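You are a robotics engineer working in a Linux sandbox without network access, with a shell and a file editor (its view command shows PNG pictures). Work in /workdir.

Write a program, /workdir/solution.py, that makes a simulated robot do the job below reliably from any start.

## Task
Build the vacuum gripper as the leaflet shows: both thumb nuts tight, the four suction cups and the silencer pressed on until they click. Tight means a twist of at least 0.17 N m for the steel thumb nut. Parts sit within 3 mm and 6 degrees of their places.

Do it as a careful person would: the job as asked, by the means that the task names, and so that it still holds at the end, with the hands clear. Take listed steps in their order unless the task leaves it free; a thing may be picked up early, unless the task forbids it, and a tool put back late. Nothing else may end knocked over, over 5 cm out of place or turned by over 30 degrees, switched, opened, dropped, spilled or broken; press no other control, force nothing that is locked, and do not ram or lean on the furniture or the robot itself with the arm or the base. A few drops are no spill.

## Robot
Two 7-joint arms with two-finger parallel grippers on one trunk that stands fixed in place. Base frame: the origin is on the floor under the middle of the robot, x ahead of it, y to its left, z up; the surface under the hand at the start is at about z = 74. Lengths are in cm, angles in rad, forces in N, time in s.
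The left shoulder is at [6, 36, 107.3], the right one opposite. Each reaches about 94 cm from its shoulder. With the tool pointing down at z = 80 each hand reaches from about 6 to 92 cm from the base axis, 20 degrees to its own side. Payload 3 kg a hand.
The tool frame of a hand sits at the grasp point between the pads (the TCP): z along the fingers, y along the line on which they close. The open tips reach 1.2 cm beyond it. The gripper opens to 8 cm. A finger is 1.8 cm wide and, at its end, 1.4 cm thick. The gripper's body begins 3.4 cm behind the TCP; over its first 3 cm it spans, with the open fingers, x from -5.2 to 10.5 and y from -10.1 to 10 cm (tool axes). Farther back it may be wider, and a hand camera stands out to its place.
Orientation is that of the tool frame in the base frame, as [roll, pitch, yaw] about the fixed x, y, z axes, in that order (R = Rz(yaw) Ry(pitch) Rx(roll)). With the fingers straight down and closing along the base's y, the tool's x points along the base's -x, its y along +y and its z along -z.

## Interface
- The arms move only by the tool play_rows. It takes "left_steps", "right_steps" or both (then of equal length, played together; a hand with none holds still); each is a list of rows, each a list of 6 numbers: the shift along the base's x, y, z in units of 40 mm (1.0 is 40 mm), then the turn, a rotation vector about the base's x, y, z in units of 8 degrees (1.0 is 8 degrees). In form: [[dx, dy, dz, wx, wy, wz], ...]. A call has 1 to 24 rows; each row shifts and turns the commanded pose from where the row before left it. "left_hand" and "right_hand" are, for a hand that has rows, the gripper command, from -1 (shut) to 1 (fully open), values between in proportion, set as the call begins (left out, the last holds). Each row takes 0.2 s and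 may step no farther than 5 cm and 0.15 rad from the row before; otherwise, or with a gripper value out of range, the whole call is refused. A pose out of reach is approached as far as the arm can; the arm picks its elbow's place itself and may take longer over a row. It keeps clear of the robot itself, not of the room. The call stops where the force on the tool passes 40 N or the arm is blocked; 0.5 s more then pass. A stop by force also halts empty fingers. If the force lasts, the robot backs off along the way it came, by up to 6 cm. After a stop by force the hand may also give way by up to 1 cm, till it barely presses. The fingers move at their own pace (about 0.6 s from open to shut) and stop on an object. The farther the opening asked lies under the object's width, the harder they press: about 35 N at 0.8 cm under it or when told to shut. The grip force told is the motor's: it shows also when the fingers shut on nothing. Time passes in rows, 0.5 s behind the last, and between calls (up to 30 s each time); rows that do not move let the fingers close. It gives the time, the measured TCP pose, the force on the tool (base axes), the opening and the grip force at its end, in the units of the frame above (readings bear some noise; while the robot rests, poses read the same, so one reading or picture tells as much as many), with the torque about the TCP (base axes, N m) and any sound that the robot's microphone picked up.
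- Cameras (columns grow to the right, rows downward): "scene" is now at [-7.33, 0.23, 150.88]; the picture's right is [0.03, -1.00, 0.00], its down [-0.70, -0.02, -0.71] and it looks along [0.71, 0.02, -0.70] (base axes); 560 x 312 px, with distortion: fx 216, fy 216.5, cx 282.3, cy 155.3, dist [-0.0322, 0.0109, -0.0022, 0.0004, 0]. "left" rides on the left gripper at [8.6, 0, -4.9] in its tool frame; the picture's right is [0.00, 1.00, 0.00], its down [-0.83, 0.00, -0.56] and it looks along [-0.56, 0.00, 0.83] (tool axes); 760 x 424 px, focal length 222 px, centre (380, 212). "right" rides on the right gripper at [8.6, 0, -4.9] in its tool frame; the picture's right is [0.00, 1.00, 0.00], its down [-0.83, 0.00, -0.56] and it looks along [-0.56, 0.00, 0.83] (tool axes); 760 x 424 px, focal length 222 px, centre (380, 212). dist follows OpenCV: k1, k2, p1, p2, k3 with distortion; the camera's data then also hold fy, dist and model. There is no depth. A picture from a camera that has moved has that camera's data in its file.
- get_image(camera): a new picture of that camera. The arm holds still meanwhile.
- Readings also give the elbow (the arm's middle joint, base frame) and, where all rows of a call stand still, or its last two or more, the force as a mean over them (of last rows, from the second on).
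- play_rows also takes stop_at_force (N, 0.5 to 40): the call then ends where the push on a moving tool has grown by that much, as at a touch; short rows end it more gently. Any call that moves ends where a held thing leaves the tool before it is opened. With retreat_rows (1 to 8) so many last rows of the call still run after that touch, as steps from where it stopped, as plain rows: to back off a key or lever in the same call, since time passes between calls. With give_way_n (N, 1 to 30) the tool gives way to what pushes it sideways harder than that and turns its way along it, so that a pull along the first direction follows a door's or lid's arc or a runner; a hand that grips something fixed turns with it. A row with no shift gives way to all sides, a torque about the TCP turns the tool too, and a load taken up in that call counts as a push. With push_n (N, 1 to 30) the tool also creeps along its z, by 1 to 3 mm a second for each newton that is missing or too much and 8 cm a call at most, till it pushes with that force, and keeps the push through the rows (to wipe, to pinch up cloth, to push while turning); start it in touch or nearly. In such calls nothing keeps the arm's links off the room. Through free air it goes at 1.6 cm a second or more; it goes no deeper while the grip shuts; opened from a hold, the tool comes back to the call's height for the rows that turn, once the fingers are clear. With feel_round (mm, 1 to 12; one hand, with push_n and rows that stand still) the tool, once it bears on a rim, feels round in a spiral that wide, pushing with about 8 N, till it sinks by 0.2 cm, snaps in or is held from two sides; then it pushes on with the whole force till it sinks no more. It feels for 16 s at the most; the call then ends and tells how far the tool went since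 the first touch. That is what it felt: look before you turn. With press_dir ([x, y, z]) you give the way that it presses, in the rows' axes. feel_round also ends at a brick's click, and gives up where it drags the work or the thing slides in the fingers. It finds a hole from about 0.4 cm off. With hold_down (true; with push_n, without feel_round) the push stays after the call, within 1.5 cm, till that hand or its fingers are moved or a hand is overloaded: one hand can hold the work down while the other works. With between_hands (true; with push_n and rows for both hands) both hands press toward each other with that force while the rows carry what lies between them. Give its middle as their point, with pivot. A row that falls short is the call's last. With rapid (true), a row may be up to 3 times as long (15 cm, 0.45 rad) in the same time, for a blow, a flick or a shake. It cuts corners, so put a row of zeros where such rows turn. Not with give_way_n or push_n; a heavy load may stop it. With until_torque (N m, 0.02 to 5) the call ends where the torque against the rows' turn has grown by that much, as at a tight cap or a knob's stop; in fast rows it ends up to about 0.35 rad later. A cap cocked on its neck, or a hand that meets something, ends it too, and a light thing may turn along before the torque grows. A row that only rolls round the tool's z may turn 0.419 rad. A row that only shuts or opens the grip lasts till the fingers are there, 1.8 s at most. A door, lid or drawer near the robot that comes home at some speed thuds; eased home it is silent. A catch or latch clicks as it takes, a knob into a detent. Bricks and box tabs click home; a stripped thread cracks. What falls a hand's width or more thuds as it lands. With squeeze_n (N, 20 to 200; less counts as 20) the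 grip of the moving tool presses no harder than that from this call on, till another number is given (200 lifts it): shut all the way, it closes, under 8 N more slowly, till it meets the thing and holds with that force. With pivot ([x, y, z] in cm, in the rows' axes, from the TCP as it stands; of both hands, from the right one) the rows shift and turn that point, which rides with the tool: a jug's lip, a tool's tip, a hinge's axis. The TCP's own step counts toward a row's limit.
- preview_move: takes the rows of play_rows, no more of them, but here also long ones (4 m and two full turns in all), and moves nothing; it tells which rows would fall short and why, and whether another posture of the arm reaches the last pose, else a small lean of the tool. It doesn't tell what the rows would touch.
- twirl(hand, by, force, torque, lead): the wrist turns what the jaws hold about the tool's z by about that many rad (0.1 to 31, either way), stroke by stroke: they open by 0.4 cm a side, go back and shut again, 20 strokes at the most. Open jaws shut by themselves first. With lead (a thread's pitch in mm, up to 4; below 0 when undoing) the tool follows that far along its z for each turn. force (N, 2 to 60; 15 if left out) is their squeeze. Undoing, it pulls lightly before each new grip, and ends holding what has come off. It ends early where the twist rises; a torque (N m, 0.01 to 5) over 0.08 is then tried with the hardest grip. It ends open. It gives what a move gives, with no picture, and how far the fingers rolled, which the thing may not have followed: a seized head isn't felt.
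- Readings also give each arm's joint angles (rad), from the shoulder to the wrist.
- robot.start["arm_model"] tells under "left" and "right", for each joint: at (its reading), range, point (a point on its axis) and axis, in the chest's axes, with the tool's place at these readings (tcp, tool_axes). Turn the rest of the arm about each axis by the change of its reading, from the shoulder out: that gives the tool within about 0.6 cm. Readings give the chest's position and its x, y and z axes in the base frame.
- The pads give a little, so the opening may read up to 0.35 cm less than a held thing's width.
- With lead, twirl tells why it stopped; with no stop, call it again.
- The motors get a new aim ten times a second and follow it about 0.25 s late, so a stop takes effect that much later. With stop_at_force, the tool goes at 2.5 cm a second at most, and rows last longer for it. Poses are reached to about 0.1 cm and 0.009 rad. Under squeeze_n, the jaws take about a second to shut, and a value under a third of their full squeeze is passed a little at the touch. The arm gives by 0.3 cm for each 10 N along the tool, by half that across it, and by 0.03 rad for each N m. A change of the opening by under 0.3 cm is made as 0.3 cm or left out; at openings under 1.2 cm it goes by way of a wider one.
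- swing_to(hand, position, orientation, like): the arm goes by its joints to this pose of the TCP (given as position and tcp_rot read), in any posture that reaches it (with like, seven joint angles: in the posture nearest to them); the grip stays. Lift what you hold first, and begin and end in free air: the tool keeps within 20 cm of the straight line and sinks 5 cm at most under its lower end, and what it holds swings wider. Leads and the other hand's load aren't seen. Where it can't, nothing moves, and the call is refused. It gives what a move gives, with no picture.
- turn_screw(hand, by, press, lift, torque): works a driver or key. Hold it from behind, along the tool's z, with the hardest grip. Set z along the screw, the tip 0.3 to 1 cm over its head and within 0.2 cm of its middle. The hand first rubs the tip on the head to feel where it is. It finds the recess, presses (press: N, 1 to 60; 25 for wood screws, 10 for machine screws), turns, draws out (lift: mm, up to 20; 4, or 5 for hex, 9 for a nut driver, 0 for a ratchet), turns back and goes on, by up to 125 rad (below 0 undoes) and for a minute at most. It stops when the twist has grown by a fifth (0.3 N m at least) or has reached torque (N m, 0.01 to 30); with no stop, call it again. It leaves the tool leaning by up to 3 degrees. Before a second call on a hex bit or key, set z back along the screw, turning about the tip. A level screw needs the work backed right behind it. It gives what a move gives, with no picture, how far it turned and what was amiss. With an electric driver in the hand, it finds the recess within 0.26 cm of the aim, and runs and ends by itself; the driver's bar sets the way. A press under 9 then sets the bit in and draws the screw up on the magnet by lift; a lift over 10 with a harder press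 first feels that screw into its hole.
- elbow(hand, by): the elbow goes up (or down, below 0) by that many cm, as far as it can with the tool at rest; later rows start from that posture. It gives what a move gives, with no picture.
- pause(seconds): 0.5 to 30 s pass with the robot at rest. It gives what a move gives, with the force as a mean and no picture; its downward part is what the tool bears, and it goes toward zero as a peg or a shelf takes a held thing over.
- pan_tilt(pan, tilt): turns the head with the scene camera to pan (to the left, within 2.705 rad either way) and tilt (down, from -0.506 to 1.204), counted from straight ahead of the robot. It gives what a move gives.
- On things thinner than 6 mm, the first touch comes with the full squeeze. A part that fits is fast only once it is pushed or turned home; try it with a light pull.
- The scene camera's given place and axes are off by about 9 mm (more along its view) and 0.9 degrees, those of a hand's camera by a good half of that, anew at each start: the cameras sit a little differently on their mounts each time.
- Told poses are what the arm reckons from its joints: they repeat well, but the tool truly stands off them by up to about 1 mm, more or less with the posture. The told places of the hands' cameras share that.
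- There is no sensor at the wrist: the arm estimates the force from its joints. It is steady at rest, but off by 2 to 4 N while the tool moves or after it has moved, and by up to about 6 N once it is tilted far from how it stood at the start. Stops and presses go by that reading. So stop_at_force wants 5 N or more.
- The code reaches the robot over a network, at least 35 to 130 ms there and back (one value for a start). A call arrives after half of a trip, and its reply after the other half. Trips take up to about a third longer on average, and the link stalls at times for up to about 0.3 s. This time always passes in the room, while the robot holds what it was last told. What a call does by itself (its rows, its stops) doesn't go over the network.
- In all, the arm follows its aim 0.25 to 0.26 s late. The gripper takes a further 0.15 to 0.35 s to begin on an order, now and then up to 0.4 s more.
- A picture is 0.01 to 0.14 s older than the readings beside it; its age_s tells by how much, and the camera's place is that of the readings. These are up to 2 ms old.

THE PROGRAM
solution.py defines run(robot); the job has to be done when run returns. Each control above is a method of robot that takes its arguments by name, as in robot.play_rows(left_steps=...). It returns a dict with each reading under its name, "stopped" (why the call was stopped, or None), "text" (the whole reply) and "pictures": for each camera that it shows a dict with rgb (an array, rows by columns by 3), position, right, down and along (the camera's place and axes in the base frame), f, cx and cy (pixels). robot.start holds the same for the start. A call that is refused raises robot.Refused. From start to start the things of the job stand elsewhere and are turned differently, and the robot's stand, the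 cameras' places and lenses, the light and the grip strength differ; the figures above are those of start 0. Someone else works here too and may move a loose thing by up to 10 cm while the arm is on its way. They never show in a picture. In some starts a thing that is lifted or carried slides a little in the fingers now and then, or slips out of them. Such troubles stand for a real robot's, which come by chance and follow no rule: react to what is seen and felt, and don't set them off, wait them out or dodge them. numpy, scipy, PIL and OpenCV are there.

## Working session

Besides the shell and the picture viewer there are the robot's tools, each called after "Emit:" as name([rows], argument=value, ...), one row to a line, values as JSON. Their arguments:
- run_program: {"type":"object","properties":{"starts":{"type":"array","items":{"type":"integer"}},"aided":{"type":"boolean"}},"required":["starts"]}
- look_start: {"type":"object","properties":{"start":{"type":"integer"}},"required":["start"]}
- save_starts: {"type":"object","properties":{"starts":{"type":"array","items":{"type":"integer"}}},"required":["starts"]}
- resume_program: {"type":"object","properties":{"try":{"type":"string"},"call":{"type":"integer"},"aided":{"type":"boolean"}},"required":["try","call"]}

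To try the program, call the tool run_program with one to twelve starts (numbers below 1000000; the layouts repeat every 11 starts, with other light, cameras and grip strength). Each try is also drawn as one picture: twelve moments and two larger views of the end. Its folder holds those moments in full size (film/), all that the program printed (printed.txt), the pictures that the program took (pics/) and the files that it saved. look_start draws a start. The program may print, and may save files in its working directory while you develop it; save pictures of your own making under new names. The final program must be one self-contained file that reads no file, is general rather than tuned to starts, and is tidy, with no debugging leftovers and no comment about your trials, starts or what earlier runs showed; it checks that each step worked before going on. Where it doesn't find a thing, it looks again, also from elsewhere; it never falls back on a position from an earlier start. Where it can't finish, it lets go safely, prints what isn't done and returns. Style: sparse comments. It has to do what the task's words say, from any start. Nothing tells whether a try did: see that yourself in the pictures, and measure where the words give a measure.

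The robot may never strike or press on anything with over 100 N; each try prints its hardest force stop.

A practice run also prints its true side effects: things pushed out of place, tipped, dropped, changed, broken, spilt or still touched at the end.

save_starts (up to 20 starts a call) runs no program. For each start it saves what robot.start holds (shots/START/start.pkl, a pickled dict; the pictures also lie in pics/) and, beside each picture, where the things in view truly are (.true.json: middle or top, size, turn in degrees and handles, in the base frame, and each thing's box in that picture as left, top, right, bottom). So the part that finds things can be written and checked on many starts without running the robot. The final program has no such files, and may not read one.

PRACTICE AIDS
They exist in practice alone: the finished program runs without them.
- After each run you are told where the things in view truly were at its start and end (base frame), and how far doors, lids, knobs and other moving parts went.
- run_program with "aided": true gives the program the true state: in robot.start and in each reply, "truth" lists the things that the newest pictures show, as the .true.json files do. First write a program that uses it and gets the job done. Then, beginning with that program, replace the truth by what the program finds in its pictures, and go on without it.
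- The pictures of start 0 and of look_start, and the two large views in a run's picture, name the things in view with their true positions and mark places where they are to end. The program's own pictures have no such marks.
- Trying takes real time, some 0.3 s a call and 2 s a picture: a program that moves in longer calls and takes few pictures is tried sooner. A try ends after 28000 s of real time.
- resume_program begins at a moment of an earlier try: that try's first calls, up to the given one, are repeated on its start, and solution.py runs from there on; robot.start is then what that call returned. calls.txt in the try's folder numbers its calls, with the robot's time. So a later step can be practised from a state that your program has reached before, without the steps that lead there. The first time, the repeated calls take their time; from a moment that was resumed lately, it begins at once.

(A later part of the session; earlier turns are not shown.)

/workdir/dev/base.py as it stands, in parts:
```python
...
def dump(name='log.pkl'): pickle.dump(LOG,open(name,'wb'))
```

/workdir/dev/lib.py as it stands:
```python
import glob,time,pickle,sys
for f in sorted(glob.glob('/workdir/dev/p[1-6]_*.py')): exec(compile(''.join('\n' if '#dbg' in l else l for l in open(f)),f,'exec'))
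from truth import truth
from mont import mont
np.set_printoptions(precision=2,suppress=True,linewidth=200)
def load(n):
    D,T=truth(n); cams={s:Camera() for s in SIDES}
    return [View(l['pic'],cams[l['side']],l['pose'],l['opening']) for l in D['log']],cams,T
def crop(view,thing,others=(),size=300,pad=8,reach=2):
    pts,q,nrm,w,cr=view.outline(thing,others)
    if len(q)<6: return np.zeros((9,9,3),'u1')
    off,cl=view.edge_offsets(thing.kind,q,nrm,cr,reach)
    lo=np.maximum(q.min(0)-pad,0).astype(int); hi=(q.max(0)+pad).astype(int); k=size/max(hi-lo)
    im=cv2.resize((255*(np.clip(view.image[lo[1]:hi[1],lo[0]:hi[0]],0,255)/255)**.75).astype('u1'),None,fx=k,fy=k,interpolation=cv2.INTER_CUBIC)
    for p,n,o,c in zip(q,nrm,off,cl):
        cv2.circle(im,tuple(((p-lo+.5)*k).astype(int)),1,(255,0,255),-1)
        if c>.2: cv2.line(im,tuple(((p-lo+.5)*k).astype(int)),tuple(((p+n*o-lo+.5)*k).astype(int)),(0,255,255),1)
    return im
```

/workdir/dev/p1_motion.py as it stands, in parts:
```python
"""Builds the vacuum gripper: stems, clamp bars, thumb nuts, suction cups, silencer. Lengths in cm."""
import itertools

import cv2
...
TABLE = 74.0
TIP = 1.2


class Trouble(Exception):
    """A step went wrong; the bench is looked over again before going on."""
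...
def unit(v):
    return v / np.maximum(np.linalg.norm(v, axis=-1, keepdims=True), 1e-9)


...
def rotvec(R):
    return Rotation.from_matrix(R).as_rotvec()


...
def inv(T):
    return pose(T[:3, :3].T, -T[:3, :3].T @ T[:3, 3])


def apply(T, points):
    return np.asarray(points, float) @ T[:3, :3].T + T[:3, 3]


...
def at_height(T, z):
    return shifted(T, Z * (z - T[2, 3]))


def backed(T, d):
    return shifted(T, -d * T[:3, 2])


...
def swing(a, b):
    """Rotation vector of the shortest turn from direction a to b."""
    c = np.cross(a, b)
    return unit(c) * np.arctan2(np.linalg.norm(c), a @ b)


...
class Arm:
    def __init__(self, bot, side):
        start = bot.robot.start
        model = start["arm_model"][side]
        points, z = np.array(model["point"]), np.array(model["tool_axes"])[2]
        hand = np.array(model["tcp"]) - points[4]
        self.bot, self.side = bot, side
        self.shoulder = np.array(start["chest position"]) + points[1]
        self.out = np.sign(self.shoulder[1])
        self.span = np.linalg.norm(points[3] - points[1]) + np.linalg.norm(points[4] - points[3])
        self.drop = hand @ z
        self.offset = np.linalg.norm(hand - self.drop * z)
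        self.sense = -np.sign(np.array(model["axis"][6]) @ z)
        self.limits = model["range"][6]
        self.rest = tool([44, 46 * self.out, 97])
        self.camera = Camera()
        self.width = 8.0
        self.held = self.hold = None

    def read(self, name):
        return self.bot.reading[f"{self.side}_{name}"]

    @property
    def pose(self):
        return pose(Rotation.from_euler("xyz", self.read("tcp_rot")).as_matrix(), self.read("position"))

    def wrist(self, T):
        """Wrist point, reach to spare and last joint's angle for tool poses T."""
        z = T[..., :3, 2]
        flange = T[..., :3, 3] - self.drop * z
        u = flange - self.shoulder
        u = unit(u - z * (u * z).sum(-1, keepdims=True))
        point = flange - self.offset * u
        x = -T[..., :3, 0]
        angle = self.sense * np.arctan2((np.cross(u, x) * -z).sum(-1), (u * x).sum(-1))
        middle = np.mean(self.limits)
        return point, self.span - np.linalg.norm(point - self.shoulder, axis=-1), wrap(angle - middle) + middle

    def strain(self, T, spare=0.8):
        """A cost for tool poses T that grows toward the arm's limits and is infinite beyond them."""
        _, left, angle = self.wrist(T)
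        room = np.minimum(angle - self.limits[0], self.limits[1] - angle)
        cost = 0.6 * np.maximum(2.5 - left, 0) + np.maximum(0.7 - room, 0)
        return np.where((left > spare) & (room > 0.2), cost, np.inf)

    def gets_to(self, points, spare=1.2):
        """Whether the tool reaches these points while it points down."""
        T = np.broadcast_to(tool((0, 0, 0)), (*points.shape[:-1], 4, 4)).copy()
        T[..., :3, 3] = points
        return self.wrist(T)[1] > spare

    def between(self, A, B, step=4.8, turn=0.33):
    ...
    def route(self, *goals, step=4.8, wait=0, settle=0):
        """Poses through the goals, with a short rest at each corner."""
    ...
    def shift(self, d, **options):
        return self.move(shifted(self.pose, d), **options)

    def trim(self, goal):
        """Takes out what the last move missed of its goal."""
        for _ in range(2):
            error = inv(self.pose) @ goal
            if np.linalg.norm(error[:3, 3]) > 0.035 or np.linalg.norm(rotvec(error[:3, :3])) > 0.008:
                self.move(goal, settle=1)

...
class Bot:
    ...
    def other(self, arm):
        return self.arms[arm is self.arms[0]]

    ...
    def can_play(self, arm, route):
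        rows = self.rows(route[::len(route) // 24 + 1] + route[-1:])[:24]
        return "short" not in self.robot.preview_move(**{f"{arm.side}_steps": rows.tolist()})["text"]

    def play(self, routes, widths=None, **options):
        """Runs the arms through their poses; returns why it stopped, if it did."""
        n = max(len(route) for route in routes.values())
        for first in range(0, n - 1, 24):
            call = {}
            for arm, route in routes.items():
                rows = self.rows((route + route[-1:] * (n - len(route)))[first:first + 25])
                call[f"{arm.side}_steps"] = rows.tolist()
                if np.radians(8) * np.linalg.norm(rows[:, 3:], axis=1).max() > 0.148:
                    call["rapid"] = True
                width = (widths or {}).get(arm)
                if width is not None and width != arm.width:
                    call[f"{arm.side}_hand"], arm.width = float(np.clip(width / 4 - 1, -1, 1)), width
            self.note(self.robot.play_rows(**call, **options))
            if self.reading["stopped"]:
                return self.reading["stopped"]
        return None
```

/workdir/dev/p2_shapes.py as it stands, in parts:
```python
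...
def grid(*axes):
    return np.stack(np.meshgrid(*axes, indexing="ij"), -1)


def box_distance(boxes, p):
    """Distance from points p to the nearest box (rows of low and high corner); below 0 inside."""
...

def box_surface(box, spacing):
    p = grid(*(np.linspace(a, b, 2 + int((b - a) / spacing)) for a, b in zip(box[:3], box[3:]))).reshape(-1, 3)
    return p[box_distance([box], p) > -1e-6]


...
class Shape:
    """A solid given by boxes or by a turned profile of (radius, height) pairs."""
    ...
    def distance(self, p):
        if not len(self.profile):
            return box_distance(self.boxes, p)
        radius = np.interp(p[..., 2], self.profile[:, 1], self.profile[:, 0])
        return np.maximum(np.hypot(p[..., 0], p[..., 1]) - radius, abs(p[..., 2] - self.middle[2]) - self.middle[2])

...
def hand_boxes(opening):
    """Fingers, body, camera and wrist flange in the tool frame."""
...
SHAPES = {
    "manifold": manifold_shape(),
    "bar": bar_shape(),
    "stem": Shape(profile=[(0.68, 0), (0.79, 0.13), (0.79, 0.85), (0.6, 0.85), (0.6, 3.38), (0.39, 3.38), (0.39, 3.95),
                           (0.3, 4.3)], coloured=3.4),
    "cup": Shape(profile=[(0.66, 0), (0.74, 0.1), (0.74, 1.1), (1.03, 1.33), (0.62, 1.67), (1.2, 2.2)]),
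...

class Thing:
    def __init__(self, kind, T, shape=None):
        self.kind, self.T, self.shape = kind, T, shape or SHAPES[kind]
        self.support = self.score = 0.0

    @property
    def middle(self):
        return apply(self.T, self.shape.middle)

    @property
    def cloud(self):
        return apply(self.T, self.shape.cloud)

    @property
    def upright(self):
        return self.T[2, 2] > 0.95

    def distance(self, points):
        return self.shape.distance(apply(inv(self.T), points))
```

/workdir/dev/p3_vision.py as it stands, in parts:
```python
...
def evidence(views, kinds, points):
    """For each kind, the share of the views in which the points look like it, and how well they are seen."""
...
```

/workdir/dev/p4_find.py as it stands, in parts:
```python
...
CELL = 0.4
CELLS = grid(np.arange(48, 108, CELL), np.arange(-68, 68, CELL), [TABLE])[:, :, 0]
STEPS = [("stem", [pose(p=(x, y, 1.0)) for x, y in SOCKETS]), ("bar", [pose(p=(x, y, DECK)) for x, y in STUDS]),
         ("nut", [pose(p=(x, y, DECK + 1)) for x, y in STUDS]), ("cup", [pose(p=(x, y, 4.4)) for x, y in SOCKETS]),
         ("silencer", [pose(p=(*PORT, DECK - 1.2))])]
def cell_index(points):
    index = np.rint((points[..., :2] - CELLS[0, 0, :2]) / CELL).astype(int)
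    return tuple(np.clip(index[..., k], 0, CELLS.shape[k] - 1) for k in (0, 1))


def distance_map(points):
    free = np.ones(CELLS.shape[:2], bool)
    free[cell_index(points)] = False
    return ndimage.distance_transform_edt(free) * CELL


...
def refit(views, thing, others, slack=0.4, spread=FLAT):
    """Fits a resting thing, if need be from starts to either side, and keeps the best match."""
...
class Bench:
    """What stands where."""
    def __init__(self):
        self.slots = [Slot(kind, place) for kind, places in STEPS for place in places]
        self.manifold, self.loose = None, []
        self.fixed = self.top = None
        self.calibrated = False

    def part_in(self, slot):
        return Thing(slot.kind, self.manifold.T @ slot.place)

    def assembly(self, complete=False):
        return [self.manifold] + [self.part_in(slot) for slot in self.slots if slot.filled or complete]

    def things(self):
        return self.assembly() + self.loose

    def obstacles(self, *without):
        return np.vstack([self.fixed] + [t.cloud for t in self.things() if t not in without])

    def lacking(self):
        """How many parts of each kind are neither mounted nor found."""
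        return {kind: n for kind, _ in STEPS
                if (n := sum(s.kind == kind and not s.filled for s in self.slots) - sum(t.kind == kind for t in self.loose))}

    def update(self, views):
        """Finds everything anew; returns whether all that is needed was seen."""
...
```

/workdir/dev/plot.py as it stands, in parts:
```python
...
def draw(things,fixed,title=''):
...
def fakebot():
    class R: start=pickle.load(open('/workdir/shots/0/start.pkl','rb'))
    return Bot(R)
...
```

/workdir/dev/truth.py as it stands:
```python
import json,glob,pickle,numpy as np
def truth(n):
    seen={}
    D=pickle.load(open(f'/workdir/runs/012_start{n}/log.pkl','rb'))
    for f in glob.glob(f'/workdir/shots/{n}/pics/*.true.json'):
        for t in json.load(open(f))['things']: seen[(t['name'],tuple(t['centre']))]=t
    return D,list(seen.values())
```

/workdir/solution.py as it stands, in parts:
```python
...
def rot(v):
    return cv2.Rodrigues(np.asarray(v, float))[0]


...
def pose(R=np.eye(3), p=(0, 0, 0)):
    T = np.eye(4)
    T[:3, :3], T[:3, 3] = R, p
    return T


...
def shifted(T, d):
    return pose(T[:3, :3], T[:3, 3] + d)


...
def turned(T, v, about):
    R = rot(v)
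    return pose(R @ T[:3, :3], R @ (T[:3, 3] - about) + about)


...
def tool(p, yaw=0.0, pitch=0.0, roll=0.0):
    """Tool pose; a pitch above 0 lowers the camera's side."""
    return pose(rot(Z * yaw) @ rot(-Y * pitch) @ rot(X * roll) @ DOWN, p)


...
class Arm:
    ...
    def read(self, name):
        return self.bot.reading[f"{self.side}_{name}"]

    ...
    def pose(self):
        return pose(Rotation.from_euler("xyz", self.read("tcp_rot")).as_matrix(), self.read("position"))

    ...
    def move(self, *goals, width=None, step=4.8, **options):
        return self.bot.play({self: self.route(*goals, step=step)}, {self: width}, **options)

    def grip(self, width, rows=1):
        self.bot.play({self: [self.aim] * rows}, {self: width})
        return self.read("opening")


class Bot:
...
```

View /workdir/pics/layouts.png

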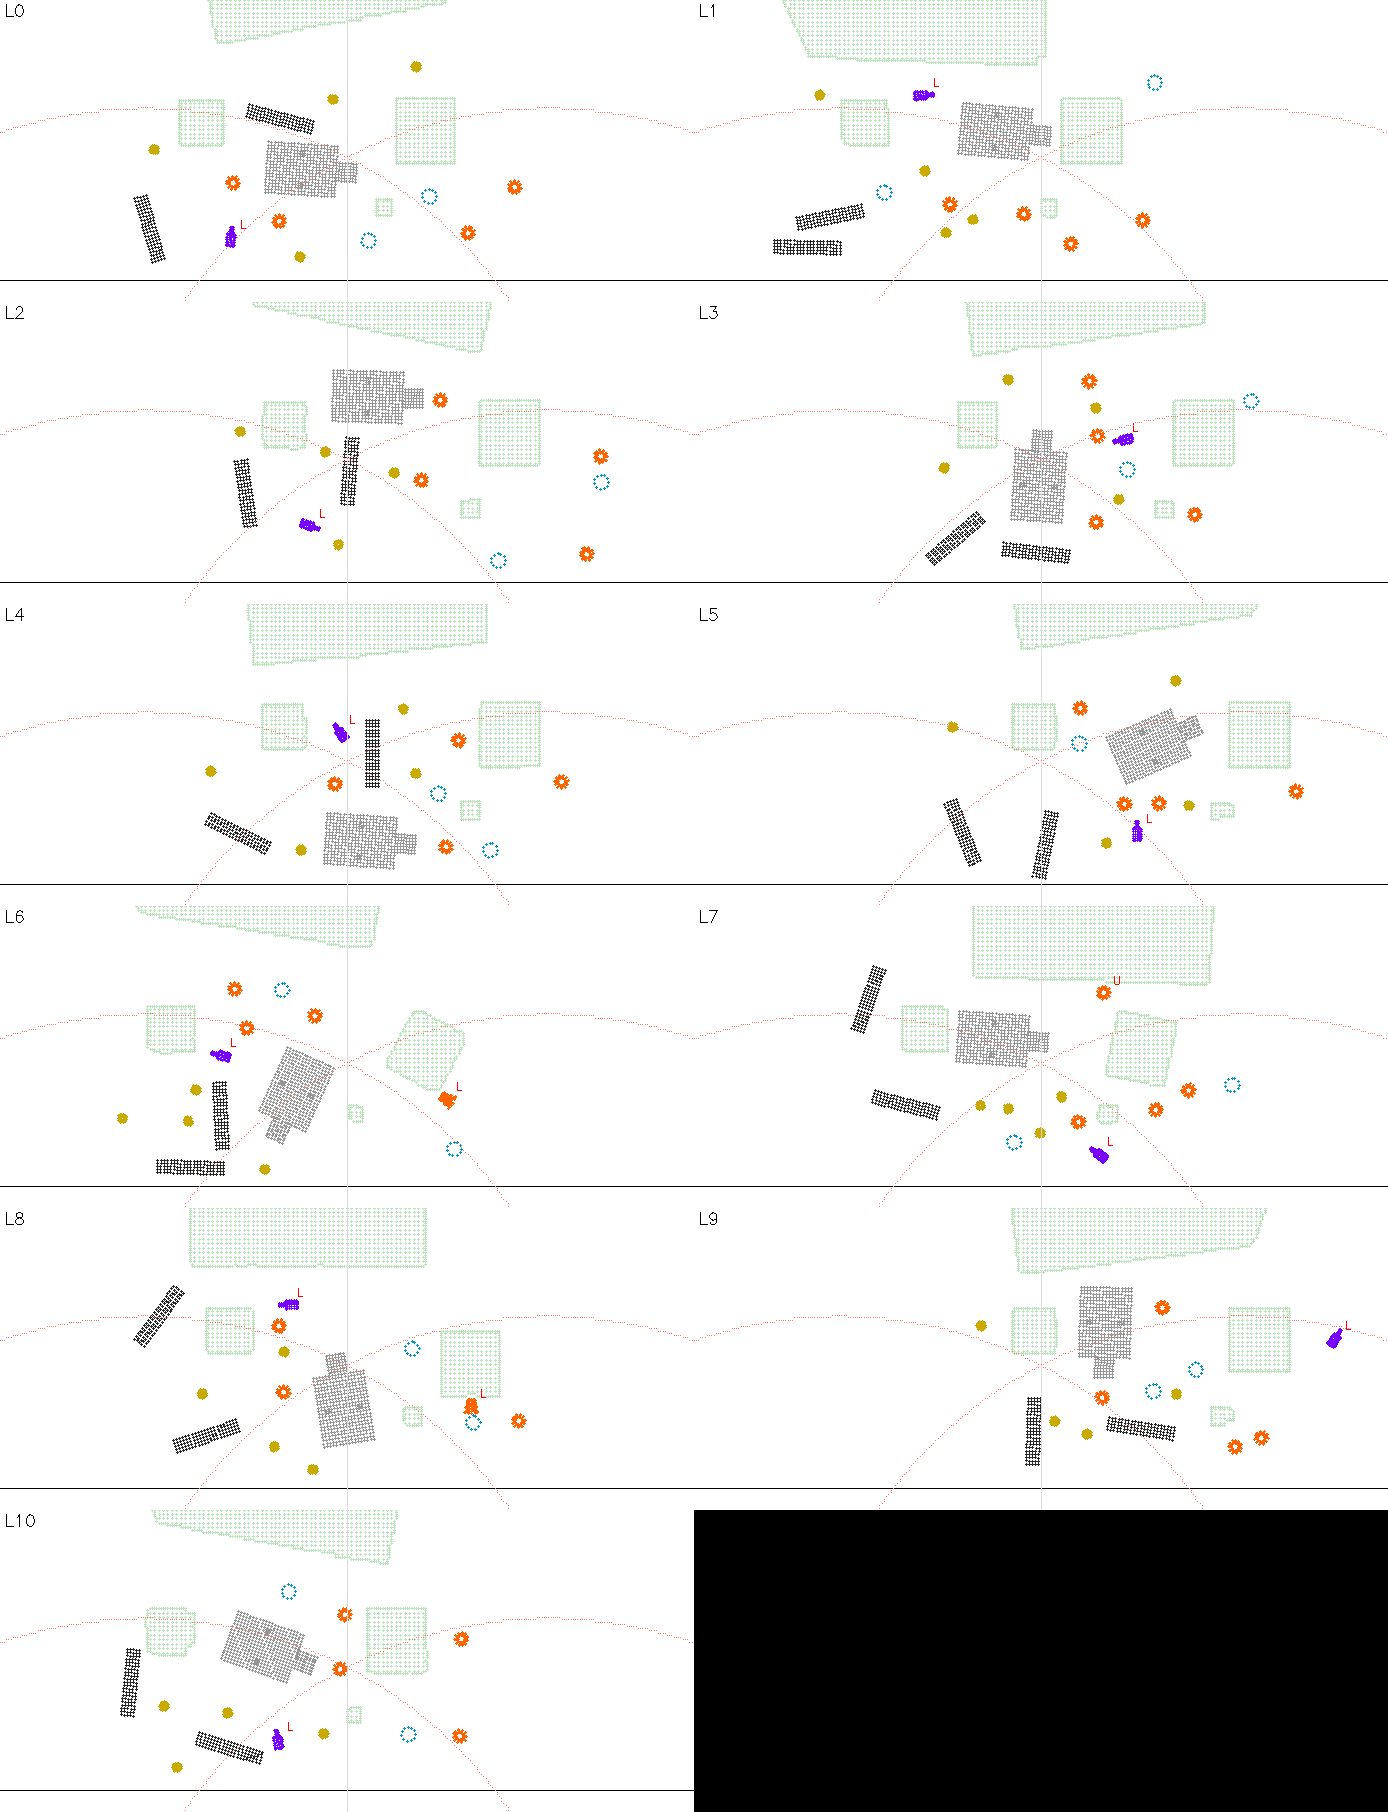

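```bash
cd /workdir/dev; cat > hooks.py <<'E'


import pickle, time
LOG = []
T0 = time.time()


def keep(view, picture, arm):
    LOG.append(dict(side=arm.side, pic=picture, pose=arm.pose, opening=arm.read("opening"), error=arm.camera.error.copy(),
                    table=arm.camera.table, clock=arm.bot.reading["clock"], call=arm.bot.calls, held=arm.held and arm.held.kind,
                    hold=arm.hold))
    pickle.dump(LOG[-1], open(f"view{len(LOG):03d}.pkl", "wb"))
    arm.bot.calls += 1


def noted(bot):
    bot.calls += 1


Bot.calls = 0


def say(bot, *a):
    with np.printoptions(precision=2, suppress=True, linewidth=200):
        print(f"[{bot.calls} v{len(LOG)} t{bot.reading['clock']:.0f}]", *[round(float(x), 2) if isinstance(x, (float, np.floating)) else x for x in a], file=open("trace.txt", "a"))
E
cat > build.py <<'E'
import sys,glob,os
mode=sys.argv[1]
parts=[open(f).read() for f in sorted(glob.glob('/workdir/dev/p[1-6]_*.py'))]
s=''.join(parts)
if mode=='final': s=''.join(l for l in s.splitlines(True) if '#dbg' not in l)
else:
    s+=open('/workdir/dev/hooks.py').read()
    for f in sys.argv[2:]: s+='\n\n'+open(f).read()
compile(s,'solution.py','exec')
open('/workdir/solution.py','w').write(s); print(len(s.splitlines()),'lines')
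E
cat > e_drag.py <<'E'
def run(robot):
    bot=Bot(robot); a=bot.arms[1]
    t=[t for t in robot.start['truth'] if 'manifold' in t['name']][0]; print(t)
    R=rot(Z*np.radians(t['yaw'])); o=np.array([*t['centre'][:2],TABLE])-1.8*R[:,0]
    studs=[o+R@[x,y,3.6] for x,y in STUDS]; s=min(studs,key=lambda p:p[0])
    g=tool(s,0.0)
    a.move(shifted(g,8*Z),width=2.4); print(a.move(g,step=1.5,stop_at_force=10)); print(a.grip(0), a.read('ft_force'))
    print(a.move(shifted(g,[8,0,0]),step=0.6), a.read('ft_force'),a.read('ft_torque'))
    print(a.move(turned(a.pose,Z*0.12,a.pose[:3,3]),step=0.6), a.read('ft_force'))
    for k in range(5): print(a.move(turned(a.pose,Z*0.13,a.pose[:3,3]),step=0.6), a.read('ft_force'),a.read('ft_torque'))
    a.grip(2.4); a.shift(12*Z)
E
python build.py dev e_drag.py
```

```text
840 lines
```

Emit:
run_program(starts=[4], aided=true)

```text
start 4: the program ran to its end; ended at 21 s after 12 calls; force stops 0; side effects: none; picture: runs/013_start4/film.png
truly, at the start (base frame, cm): gripper manifold middle [61.5, -4.2, 76.2], turned -94.0 degrees; brass cup stem middle [73.6, -12.3, 76.1], turned 90.0 degrees; brass cup stem middle [74.1, 24.3, 76.1], turned 120.0 degrees; brass cup stem middle [60.0, 8.2, 76.1], turned -22.0 degrees; brass cup stem middle [85.1, -10.1, 76.1], turned -45.0 degrees; clamp bar middle [77.2, -4.6, 74.5], turned -1.0 degrees; clamp bar middle [63.1, 19.4, 74.5], turned -116.0 degrees; suction cup middle [72.1, -38.2, 75.1], turned -34.0 degrees; suction cup middle [79.5, -19.9, 75.1], turned 73.0 degrees; suction cup middle [71.8, 2.2, 75.1], turned -174.0 degrees; suction cup middle [60.5, -17.7, 75.1], turned -60.0 degrees; steel thumb nut middle [59.9, -25.6, 74.7], turned -89.0 degrees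; steel thumb nut middle [70.0, -16.3, 74.7], turned -109.0 degrees; silencer cartridge middle [81.0, 1.2, 74.7], turned -55.0 degrees; silencer block middle [67.0, -22.0, 74.9], turned -90.0 degrees; stem block middle [82.0, 11.0, 74.7], turned -90.0 degrees
truly, at the end (base frame, cm): gripper manifold middle [69.2, -4.6, 76.2], turned -100.0 degrees; brass cup stem middle [73.6, -12.3, 76.1], turned 90.0 degrees; brass cup stem middle [74.1, 24.3, 76.1], turned 120.0 degrees; brass cup stem middle [60.0, 8.2, 76.1], turned -22.0 degrees; brass cup stem middle [85.1, -10.1, 76.1], turned -45.0 degrees; clamp bar middle [79.8, -5.2, 74.5], turned 2.0 degrees; clamp bar middle [63.1, 19.4, 74.5], turned -116.0 degrees; suction cup middle [72.1, -38.2, 75.1], turned -34.0 degrees; suction cup middle [79.5, -19.9, 75.1], turned 73.0 degrees; suction cup middle [76.8, 1.1, 74.9], turned -141.0 degrees; suction cup middle [60.5, -17.7, 75.1], turned -60.0 degrees; steel thumb nut middle [59.9, -25.6, 74.7], turned -89.0 degrees; steel thumb nut middle [70.0, -16.3, 74.7], turned -109.0 degrees; silencer cartridge middle [81.0, 1.2, 74.7], turned -55.0 degrees; silencer block middle [67.0, -22.0, 74.9], turned -90.0 degrees; stem block middle [82.0, 11.0, 74.7], turned -90.0 degrees
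{'name': 'gripper manifold', 'centre': [61.5, -4.2, 76.2], 'size': [16.0, 9.0, 4.4], 'yaw': -94.0, 'tilt': 0, 'foot_top_z': [74.0, 78.4]}
None
0.58 [-1.8, 1.5, 1.4]
None [3.1, 0.9, 0.2] [-0.43, 0.13, -0.17]
None [2.9, 3.1, -1.3]
None [2.6, -0.1, -1.2] [-0.05, 0.03, -0.09]
None [1.9, 0.3, -1.7] [-0.2, -0.03, -0.07]
None [0.1, 2.0, -1.6] [-0.22, -0.07, 0.02]
None [-0.4, -0.3, -2.0] [0.03, -0.05, -0.01]
None [0.4, -0.4, -1.3] [-0.09, 0.08, -0.06]
```

```bash
cd /workdir; sed -n '/^def run/,$p' runs/010_start0/solution.py | head -70; echo ------; cat runs/010_start0/printed.txt | tail -40 | cut -c1-220; cat dev/base.py | head -70
```

```text
def run(robot):
    t0=time.time()
    o=robot.pause(seconds=0.5); robot.start.update(o)
    L = X(robot,'left'); Rr = X(robot,'right')
    def st(o): print('     nut',tr(o,'nut')[-1][:2],'man',tr(o,'manif')[0][:2],o['left_joint angles'][6],round(time.time()-t0))
    snap(L,'a')
    o=L.to([70.72,9.37,78.45],rz(-1.636)@DOWN)
    key="left joints allow a turn about the tool's z of"
    for k in range(2):
        lo=o[key][1]+0.15; n=int(np.ceil(-lo/0.41))
        o=L.rows([[0,0,0]]*3+[[0,0,0,0,0,-lo/n]]*n,'back',W(3.4))
        o=L.rows([[0,0,0]]*4+[[0,0,0,0,0,-0.41]]*13,'turn',W(0)); st(o)
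    o=L.rows([[0,0,0]]*3+[[0,0,0,0,0,0.41]]*10,'back',W(3.4))
    o=L.rows([[0,0,0]]*4+[[0,0,0,0,0,-0.4]]*4,'turn',W(0)); st(o)
    for k in range(10):
        o=L.rows([[0,0,0,0,0,-0.05]]*2,'turn'); st(o)
    o=L.grip(3.4); snap(L,'a')
    dump()
------
back 231.5 [70.69, 9.34, 78.34] [-5.000e-03 -1.000e-03  1.882e+00] F [0.1, -1.2, -0.2] T [0.3, -0.14, -0.07] op 3.38 0.1 []
turn 236.1 [70.73, 9.39, 78.31] [-1.000e-02  1.000e-03  2.829e+00] F [1.4, -0.1, -0.3] T [-0.13, 0.03, -0.11] op 2.4 35.2 []
     nut ([70.8, 9.4, 77.6], 5.0) man ([73.5, 7.3, 76.2], -95.0) -2.719 45
back 240.6 [70.75, 9.41, 78.37] [-0.008  0.003  1.983] F [0.7, 0.8, 0.2] T [0.07, 0.1, 0.07] op 3.4 0.2 []
turn 245.1 [70.65, 9.41, 78.35] [-0.003 -0.005  2.929] F [-3.0, -0.6, 0.0] T [0.17, 0.01, -0.11] op 2.36 35.2 []
     nut ([70.7, 9.4, 77.5], 61.0) man ([73.4, 7.3, 76.2], -95.0) -2.667 82
back 248.9 [70.74, 9.35, 78.4] [-0.007  0.003  0.763] F [-0.9, 1.4, 0.6] T [0.05, -0.22, -0.1] op 3.35 0.1 []
turn 251.7 [70.75, 9.35, 78.39] [-0.001  0.006 -0.85 ] F [-1.2, -1.3, 2.5] T [0.41, -0.11, 0.0] op 2.36 35.5 []
     nut ([70.7, 9.4, 77.5], -31.0) man ([73.4, 7.3, 76.2], -95.0) -0.449 106
turn 252.7 [70.75, 9.35, 78.39] [ 0.001  0.005 -0.947] F [1.3, -0.4, 1.4] T [0.3, -0.09, 0.1] op 2.36 34.9 []
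     nut ([70.7, 9.4, 77.5], -36.0) man ([73.4, 7.3, 76.2], -95.0) -0.532 112
turn 253.7 [70.75, 9.35, 78.39] [ 0.002  0.006 -1.044] F [-0.9, -1.8, 0.5] T [0.34, -0.09, 0.0] op 2.36 34.8 []
     nut ([70.7, 9.4, 77.5], -42.0) man ([73.4, 7.3, 76.2], -95.0) -0.616 119
turn 254.7 [70.75, 9.35, 78.39] [ 1.000e-03  5.000e-03 -1.147e+00] F [-1.5, -0.1, 0.9] T [0.3, -0.13, 0.05] op 2.36 34.9 []
     nut ([70.7, 9.4, 77.5], -48.0) man ([73.4, 7.3, 76.2], -95.0) -0.707 125
turn 255.7 [70.74, 9.35, 78.39] [ 0.002  0.005 -1.241] F [1.1, -0.7, 0.4] T [0.23, -0.02, 0.2] op 2.36 34.7 []
     nut ([70.7, 9.4, 77.5], -53.0) man ([73.4, 7.3, 76.2], -95.0) -0.789 131
turn 256.7 [70.73, 9.36, 78.39] [ 0.003  0.007 -1.335] F [-0.2, -1.1, -0.3] T [0.4, 0.18, 0.28] op 2.36 34.8 []
     nut ([70.7, 9.4, 77.5], -59.0) man ([73.4, 7.3, 76.2], -96.0) -0.871 137
turn 257.7 [70.72, 9.38, 78.39] [ 0.004  0.007 -1.438] F [0.0, 0.5, -0.6] T [0.06, -0.18, 0.26] op 2.36 35.0 []
     nut ([70.7, 9.4, 77.5], -64.0) man ([73.4, 7.3, 76.2], -96.0) -0.96 143
turn 258.7 [70.75, 9.45, 78.39] [ 0.006  0.005 -1.536] F [-1.5, 2.1, 0.7] T [0.3, -0.17, 0.4] op 2.36 34.8 []
     nut ([70.7, 9.5, 77.5], -70.0) man ([73.3, 7.2, 76.2], -99.0) -1.047 148
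turn 259.8 [70.76, 9.4, 78.39] [ 0.003  0.004 -1.639] F [1.4, 1.1, -1.0] T [-0.04, -0.33, 0.28] op 2.36 35.0 []
     nut ([70.7, 9.4, 77.5], -74.0) man ([73.2, 7.1, 76.2], -102.0) -1.14 154
turn 260.8 [70.73, 9.36, 78.39] [ 0.005  0.003 -1.735] F [-0.9, -0.7, 1.6] T [0.38, 0.07, 0.2] op 2.39 34.7 []
     nut ([70.8, 9.5, 77.5], -76.0) man ([73.1, 7.0, 76.2], -104.0) -1.222 160
turn 261.8 [70.73, 9.38, 78.4] [ 0.005  0.003 -1.838] F [1.0, -2.0, 0.7] T [0.49, -0.05, 0.17] op 2.41 35.4 []
     nut ([70.7, 9.5, 77.5], -77.0) man ([73.1, 7.0, 76.2], -104.0) -1.312 164
grip 263.2 [70.73, 9.38, 78.4] [ 0.004  0.004 -1.847] F [1.1, -1.6, 0.8] T [0.48, -0.06, -0.05] op 3.41 0.1 []
import numpy as np, cv2
from scipy.spatial.transform import Rotation as Rot

def rpy(v): return Rot.from_euler('xyz', v).as_matrix()
DOWN = np.diag([-1.0, 1.0, -1.0])
def rz(a): return Rot.from_euler('z', a).as_matrix()
def ry(a): return Rot.from_euler('y', a).as_matrix()
def rx(a): return Rot.from_euler('x', a).as_matrix()
CAM = np.array([8.6,0,-4.9])
class Arm:
    def __init__(s, robot, side):
        s.r, s.side = robot, side
        s.last = robot.start
        s.p = np.array(robot.start[side+'_position'], float)
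        s.R = rpy(robot.start[side+'_tcp_rot'])
    def sync(s, o):
        s.last = o
        s.p = np.array(o[s.side+'_position'], float); s.R = rpy(o[s.side+'_tcp_rot'])
    def go(s, p=None, R=None, grip=None, step=4.5, **kw):
        p = s.p if p is None else np.array(p, float); R = s.R if R is None else R
        d = p - s.p; w = Rot.from_matrix(R @ s.R.T).as_rotvec()
        n = max(1, int(np.ceil(np.linalg.norm(d)/step)), int(np.ceil(np.linalg.norm(w)/0.14)))
        row = list(d/n/4) + list(np.degrees(w)/n/8)
        while n > 0:
            k = min(n, 24); n -= k
            a = {s.side+'_steps': [row]*k}
            if grip is not None: a[s.side+'_hand'] = grip
            o = s.r.play_rows(**a, **kw)
            if o['stopped']: print('stopped', o['stopped']); break
        s.sync(o)
        return o
    def look(s):
        return s.r.get_image(camera=s.side)

CAM_R = np.array([[0,1,0],[-0.8272,0,-0.5618],[-0.5618,0,0.8272]]).T
def tool_for_cam(eye, target, down):
    eye=np.array(eye,float); a=np.array(target,float)-eye; a/=np.linalg.norm(a)
    d=np.array(down,float); d-=a*(d@a); d/=np.linalg.norm(d)
    R=np.column_stack([np.cross(d,a),d,a])@CAM_R.T
    R=Rot.from_matrix(R).as_matrix()
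    return eye-R@CAM, R
import pickle
LOG=[]
def snap(arm, tag):
    o=arm.look()
    LOG.append(dict(tag=tag, side=arm.side, pic=o['pictures'][arm.side], o={k:v for k,v in o.items() if k not in('pictures','text')}))
    return o
def dump(name='log.pkl'): pickle.dump(LOG,open(name,'wb'))
```

Emit:
save_starts(starts=[11,22,1100])

```text
shots/11: start.pkl, pics/000_scene.true.json, pics/000_right.true.json, pics/000_left.true.json
shots/22: start.pkl, pics/000_scene.true.json, pics/000_right.true.json, pics/000_left.true.json
shots/1100: start.pkl, pics/000_scene.true.json, pics/000_right.true.json, pics/000_left.true.json
```

```bash
cd /workdir; python - <<'E'
import json,pickle
for n in (0,11,22,1100):
    t=json.load(open(f'shots/{n}/pics/000_scene.true.json'))['things']; s=pickle.load(open(f'shots/{n}/start.pkl','rb'))
    print(n,[(x['name'][-8:],x['centre'][:2]) for x in t[:6]],s['left_position'],s['chest position'])
print([k for k in s]); print(s['text'][:1500])
E
sed -n '/^class X/,/^def run/p' runs/010_start0/solution.py | head -40
```

```text
0 [('manifold', [73.6, 6.5]), ('cup stem', [58.1, 8.5]), ('cup stem', [86.1, 2.6]), ('cup stem', [77.2, 34.5]), ('cup stem', [92.0, -12.2]), ('lamp bar', [63.1, 35.3])] [50.26, 30.28, 108.43] [0.0, 0.01, 107.3]
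11 [('manifold', [73.6, 6.5]), ('cup stem', [58.1, 8.5]), ('cup stem', [86.1, 2.6]), ('cup stem', [77.2, 34.5]), ('cup stem', [92.0, -12.2]), ('lamp bar', [63.1, 35.3])] [55.36, 32.61, 101.0] [0.01, -0.01, 107.3]
22 [('manifold', [73.6, 6.5]), ('cup stem', [58.1, 8.5]), ('cup stem', [86.1, 2.6]), ('cup stem', [77.2, 34.5]), ('cup stem', [92.0, -12.2]), ('lamp bar', [63.1, 35.3])] [50.79, 24.77, 104.92] [-0.01, 0.02, 107.3]
1100 [('manifold', [73.6, 6.5]), ('cup stem', [58.1, 8.5]), ('cup stem', [86.1, 2.6]), ('cup stem', [77.2, 34.5]), ('cup stem', [92.0, -12.2]), ('lamp bar', [63.1, 35.3])] [47.53, 22.81, 102.51] [0.01, 0.01, 107.3]
['stopped', 'text', 'clock', 'left_position', 'left_tcp_rot', 'left_ft_force', 'left_ft_torque', 'left_opening', 'left_grip_force', 'left_joint angles', 'left_elbow', 'right_position', 'right_tcp_rot', 'right_ft_force', 'right_ft_torque', 'right_opening', 'right_grip_force', 'right_joint angles', 'right_elbow', 'chest position', 'chest axes', 'head pan, tilt', 'pictures', 'arm_model']
clock: 0.0
left_position: [47.53, 22.81, 102.51]
left_tcp_rot: [-3.141, 0.0, -3.141]
left_ft_force: [0.0, 0.0, 0.0]
left_ft_torque: [0.0, 0.0, 0.0]
left_opening: 7.99
left_grip_force: 0.0
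left_joint angles: [0.157, -0.281, 0.147, 2.501, 0.051, 0.92, 0.267]
left_elbow: [4.91, 34.99, 139.89]
right_position: [48.1, -20.03, 104.39]
right_tcp_rot: [-3.142, 0.0, 3.142]
right_ft_force: [0.0, 0.0, 0.0]
right_ft_torque: [0.0, 0.0, 0.0]
right_opening: 7.99
right_grip_force: 0.1
right_joint angles: [0.197, -0.264, 0.159, 2.429, 0.051, 0.972, 0.323]
right_elbow: [5.41, -34.81, 139.89]
chest position: [0.01, 0.01, 107.3]
chest axes: [[1.0, 0.0, 0.0], [0.0, 1.0, 0.0], [0.0, 0.0, 1.0]]
head pan, tilt: [0.091, 0.782]
class X(Arm):
    def to(s,p,R=None,grip=None,tag=None,fine=True,**kw):
        R=s.R if R is None else R
        o=s.go(p,R,grip,**kw)
        if fine and not o['stopped'] and np.linalg.norm(s.p-p)>0.04 and not kw: o=s.go(p,R)
        if tag: brief(o,s.side,tag)
        return o
    def rows(s,rows,tag='',grip=None,**kw):
        a={s.side+'_steps':[[r[0]/4,r[1]/4,r[2]/4]+[np.degrees(x)/8 for x in (list(r[3:]) or [0,0,0])] for r in rows]}
        if grip is not None: a[s.side+'_hand']=grip
        o=s.r.play_rows(**a,**kw); s.sync(o); brief(o,s.side,tag); return o
    def grip(s,w,tag='grip',**kw): return s.rows([[0,0,0]]*2,tag,W(w),**kw)
MAN=np.array([73.731,8.193,74]); MR=rz(np.radians(-93.9))
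def man(x,y,z): return MAN+MR@[x,y,z]
def brief(o,side,tag=''):
    extra=[l.split('; the commanded')[0] for l in o['text'].split('\n') if not l.startswith(('left_','right_','chest','head','clock','left joints','right joints'))]
    print(tag,o['clock'],o[side+'_position'],np.round(Rot.from_matrix(rpy(o[side+'_tcp_rot'])@DOWN.T).as_rotvec(),3),'F',o[side+'_ft_force'],'T',o[side+'_ft_torque'],'op',o[side+'_opening'],o[side+'_grip_force'],extra)
def tr(o,name): return [(t['centre'],t['yaw'],t['tilt']) for t in o.get('truth',[]) if name in t['name']]
import time
def run(robot):
```

```bash
cd /workdir/dev; cat > p5_plan.py <<'E'


# ---------------------------------------------------------------- planning

# Height of the pads' middle on a part's axis, and its width there. An end grip leaves room for a second hand.
GRIPS = {"stem": (2.05, 1.2), "nut": (0.85, 2.5), "cup": (1.0, 2.4), "silencer": (2.2, 1.5)}
END_GRIPS = {"stem": (0.2, 1.6), "cup": (0.1, 1.5), "silencer": (-0.05, 0.56)}
TAKE_OVER = {"stem": 2.7, "cup": 2.4, "silencer": 3.1}
YAWS = np.arange(24) * np.pi / 12
PITCHES = (0, -0.2, 0.2, -0.35, -0.5, -0.62, -0.72, -0.82)
PAD = 0.55


def heading(v):
    return np.arctan2(v[1], v[0])


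class Grasp:
    """A pose of one hand round something of a given width."""

    def __init__(self, arm, T, width, cost=0.0, thing=None):
        self.arm, self.T, self.width, self.cost, self.thing = arm, T, width, cost, thing
        self.opening = max(width, 1.3) + 0.9
        self.hold = thing and inv(T) @ thing.T

    def room(self, points):
        """How far the open hand stays from the points, and all but its fingers from the table."""
        boxes, wrist = hand_boxes(self.opening), self.arm.wrist(self.T)[0]
        near = apply(inv(self.T), points[np.linalg.norm(points - self.T[:3, 3], axis=1) < 17])
        return min(box_distance(boxes, near).min(initial=9), apply(self.T, corners(boxes[6:]))[:, 2].min() - TABLE - 0.3,
                   np.linalg.norm(points - wrist, axis=1).min() - WRIST, wrist[2] - WRIST - TABLE)


class Planner:
    def __init__(self, bot, bench):
        self.bot, self.bench = bot, bench
        self.random, self.variety = np.random.default_rng(0), 0.0

    def cheapest(self, options, points):
        """The grasps that touch nothing, best first; after troubles the order is varied."""
        queue = [(g.cost + self.variety * self.random.random(), k, False) for k, g in enumerate(options) if g.cost < np.inf]
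        heapq.heapify(queue)
        while queue:
            cost, k, checked = heapq.heappop(queue)
            if checked:
                options[k].cost = cost
                yield options[k]
            elif (room := options[k].room(points)) > 0.25:
                heapq.heappush(queue, (cost + 1.5 * max(1.2 - room, 0), k, True))

    def holds(self, thing, by_end):
        """Where a thing can be taken: point, yaws of the tool (None for any), width, cost."""
        T, shape = thing.T, thing.shape
        if thing.kind == "manifold":
            nuts = [slot for slot in self.bench.slots if slot.kind == "nut"]
            return [(apply(T, (*slot.place[:2, 3], 3.7)), None, 2.5 if slot.filled else 0.6, 0) for slot in nuts]
        if thing.kind == "bar":
            return [(apply(T, (x, 0, 0.7)), heading(T[:3, 0]) + YAWS[::12], 2.2, abs(x) / 4) for x in (0, -2, 2, -4.4, 4.4)]
        height, width = (END_GRIPS if by_end else GRIPS)[thing.kind]
        point, along = apply(T, Z * height), heading(T[:3, 2])
        if abs(T[2, 2]) > 0.8:
            return [(point, None, width, 0)] + [(point + 0.8 * Z, None, width, 2.5)] * (thing.kind == "stem")
        if by_end:
            return [(point, [along], width, 0)]
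        return [(point + d * T[:3, 2], along + YAWS[::12], width, abs(d)) for d in (0, 0.5)] + \
            [(thing.middle, along + YAWS[6::12], shape.high[2], 1.5)]

    def grasps(self, thing, arms, pitches=(0,), by_end=False, points=None):
        options = []
        for arm, pitch, (point, yaws, width, cost) in itertools.product(arms, pitches, self.holds(thing, by_end)):
            T = np.array([backed(tool(point, yaw, pitch), PAD)
                          for yaw in (heading(point - arm.shoulder) + YAWS if yaws is None else yaws)])
            T[:, 2, 3] = np.maximum(T[:, 2, 3], TABLE + 0.2 + TIP * np.cos(pitch) + 0.9 * abs(np.sin(pitch)))
            costs = cost + 3 * abs(pitch) + arm.strain(T, -0.3 if pitch else 0.8)
            options += [Grasp(arm, pose_, width, c, thing) for pose_, c in zip(T, costs) if c < np.inf]
        if points is None:
            points = self.bench.obstacles(thing)
        return self.cheapest(options, points)

    def settings(self, grasp, poses, points):
        """The tool poses that bring a held thing to one of the given poses, best first."""
        T = np.array(poses) @ inv(grasp.hold)
        costs = grasp.arm.strain(T) + 0.1 * abs(grasp.arm.wrist(T)[2] - grasp.arm.wrist(grasp.T)[2])
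        return self.cheapest([Grasp(grasp.arm, pose_, grasp.width, c) for pose_, c in zip(T, costs)], points)

    def seating(self, grasp, slots):
        """The best slot for a held part, with the tool pose there; or None."""
        points, found = self.bench.obstacles(grasp.thing), []
        for slot in slots:
            seats = [self.bench.part_in(slot).T @ pose(rot(Z * a)) for a in YAWS[::12 if slot.kind == "bar" else 1]]
            found += [(setting, slot) for setting in itertools.islice(self.settings(grasp, seats, points), 1)]
        return min(found, key=lambda f: f[0].cost + 0.5 * len(self.servers(f[1])), default=None)

    def servers(self, slot):
        return [arm for arm in self.bot.arms if arm.gets_to(self.bench.part_in(slot).T[:3, 3] + 1.3 * Z)]

    def takers(self, thing):
        """The arms that could do the next thing with a loose part."""
        slots = [slot for slot in self.bench.slots if slot.kind == thing.kind and not slot.filled]
        arms = [arm for arm in self.bot.arms if any(arm in self.servers(slot) for slot in slots)] or self.bot.arms
        if thing.upright:
            return arms
        return [self.bot.other(arm) for arm in arms] if thing.kind == "silencer" else self.bot.arms

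    def direct(self, parts, slots):
        """The best grasp from which one of the parts can be mounted, or None."""
        found = []
        for part in parts:
            for arm in self.takers(part) if part.upright else []:
                for grasp in itertools.islice(self.grasps(part, [arm]), 4):
                    if seating := self.seating(grasp, slots):
                        found.append((grasp.cost + seating[0].cost + 0.5 * arm.parked, grasp))
                        break
        return min(found, key=lambda f: f[0], default=[None, None])[1]

    def outlook(self):
        """The obstacles that will stand once all is built."""
        return np.vstack([self.bench.fixed] + [t.cloud for t in self.bench.assembly(complete=True)])

    def walled_in(self, thing):
        """Whether the parts to be mounted would leave no way to take this one."""
        near = thing.kind != "stem" and self.bench.manifold.distance(thing.cloud).min() < 12
        return near and not any(self.grasps(thing, self.bot.arms, PITCHES, points=self.outlook()))

    def spot(self, grasp, R, avoid=np.zeros((0, 3))):
        """Tool pose that sets a held part down, resting as R has it, in a free place; or None."""
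        bench, part = self.bench, Thing(grasp.thing.kind, pose(R))
        part.T = shifted(part.T, -part.middle * [1, 1, 0] - part.cloud[:, 2].min() * Z)
        points, takers = bench.obstacles(grasp.thing), self.takers(part)
        later = np.vstack([points, self.outlook()])
        gap = np.minimum(distance_map(np.vstack([points, avoid])), ndimage.distance_transform_edt(bench.top) * CELL - 2)
        reach = [arm.gets_to(CELLS + 2 * Z, 3.0) for arm in self.bot.arms]
        cost = 0.03 * np.linalg.norm(CELLS - bench.manifold.middle, axis=-1) - np.minimum(gap, 6) - \
            0.4 * np.minimum(distance_map(np.vstack([bench.manifold.cloud, avoid])), 10) - 0.7 * np.all(reach, 0)
        cost[~np.any([r for r, arm in zip(reach, self.bot.arms) if arm in takers], 0) | (gap < 2.6)] = np.inf
        cost[~grasp.arm.gets_to(CELLS + 2 * Z, 3.0 - 14 * np.hypot(*(R @ grasp.hold[2, :3])[:2]))] = np.inf
        for _ in range(40):
            if cost.min() == np.inf:
                break
            cell = CELLS[np.unravel_index(cost.argmin(), cost.shape)]
            cost[np.linalg.norm(CELLS - cell, axis=-1) < 2.5] = np.inf
            poses = [pose(rot(Z * a), cell) @ part.T for a in YAWS]
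            poses = [T for T in poses if gap[cell_index(apply(T, part.shape.cloud))].min() > 1.4]
            for setting in itertools.islice(self.settings(grasp, poses, points), 6) if poses else []:
                placed = Thing(part.kind, setting.T @ grasp.hold)
                if any(self.grasps(placed, takers, by_end=not placed.upright, points=later)):
                    return setting
        return None

    def relay(self, thing, avoid=np.zeros((0, 3))):
        """A grasp and a tool pose that move a part to a better place, or None."""
        found = []
        for arm in self.bot.arms:
            for grasp in itertools.islice(self.grasps(thing, [arm], PITCHES), 0, 7, 3):
                if setting := self.spot(grasp, thing.T[:3, :3], avoid):
                    found.append((grasp, setting))
                    break
        return min(found, key=lambda f: f[0].cost + f[1].cost, default=None)

    def meetings(self, grasp):
        """Pairs of tool poses in which the other hand can take a part along its axis, best first."""
        giver, taker = grasp.arm, self.bot.other(grasp.arm)
        z, point = -grasp.hold[:3, 2], apply(grasp.hold, Z * TAKE_OVER[grasp.thing.kind])
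        across, found = unit((Z - z) * [1, 0, 1]), []
        own = np.column_stack([across, Y, np.cross(across, Y)])
        for y in (Y, -Y):
            x = unit(np.cross(y, z))
            if x[2] < -0.3:
                continue
            for angle, skew, far in itertools.product(YAWS, (0, 0.4, -0.4), (54, 62)):
                world = rot(Z * skew) @ rot(Y * angle) @ np.column_stack([-giver.out * Y, X, giver.out * Z])
                A = pose(world @ own.T, (far, 0, 95))
                B = A @ pose(np.column_stack([x, np.cross(z, x), z]), point)
                lean = sum(0.5 * T[2, 2] - 0.3 * T[0, 2] + 0.3 * abs(T[2, 1]) for T in (A, B))
                found.append((giver.strain(A, 3) + taker.strain(B, 3) + lean + 0.5 * abs(skew), A, B))
        return [(A, B) for cost, A, B in sorted(found, key=lambda f: f[0]) if cost < np.inf]

    def haul(self):
        """How to pull the manifold into reach: grasp, shift, ground that it sweeps, parts in its way."""
        bench, manifold, found = self.bench, self.bench.manifold, []
        outline = manifold.cloud[manifold.shape.cloud[:, 2] == 0]
        seats = np.array([bench.part_in(slot).T[:3, 3] + 1.3 * Z for slot in bench.slots])
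        gap = np.minimum(distance_map(bench.fixed), ndimage.distance_transform_edt(bench.top) * CELL - 1)
        gaps = [distance_map(thing.cloud) for thing in bench.loose]
        middles = np.array([thing.middle for thing in bench.loose]).reshape(-1, 3)
        for arm in self.bot.arms:
            grasp = next(self.grasps(manifold, [arm], PITCHES, points=bench.obstacles(manifold)), None)
            for shift in grid(np.arange(-26, 3, 2), np.arange(-20, 21, 2), [0]).reshape(-1, 3) if grasp else []:
                if arm.strain(shifted(grasp.T, shift), -0.3) == np.inf:
                    continue
                ways = [trail(manifold, backed(grasp.T, -PAD)[:3, 3], shift, play) for play in (0.2, 1.1)]
                ends = np.vstack([apply(way[-1], seats) for way in ways])
                servers = [a for a in self.bot.arms if a.gets_to(ends, 2.2).all()]
                if not servers:
                    continue
                swept = np.vstack([apply(T, outline) for way in ways for T in way[1:]])
                cells = cell_index(swept)
                if gap[cells].min() < min(1.0, gap[cell_index(outline)].min()):
                    continue
                blocking = [thing for thing, g in zip(bench.loose, gaps) if g[cells].min() < 1.0]
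                unreached = ~np.any([a.gets_to(middles) for a in servers], 0)
                cost = grasp.cost + 0.06 * np.linalg.norm(shift) + 1.3 * len(blocking) + 0.8 * unreached.sum()
                found.append((cost, grasp, shift, swept, blocking))
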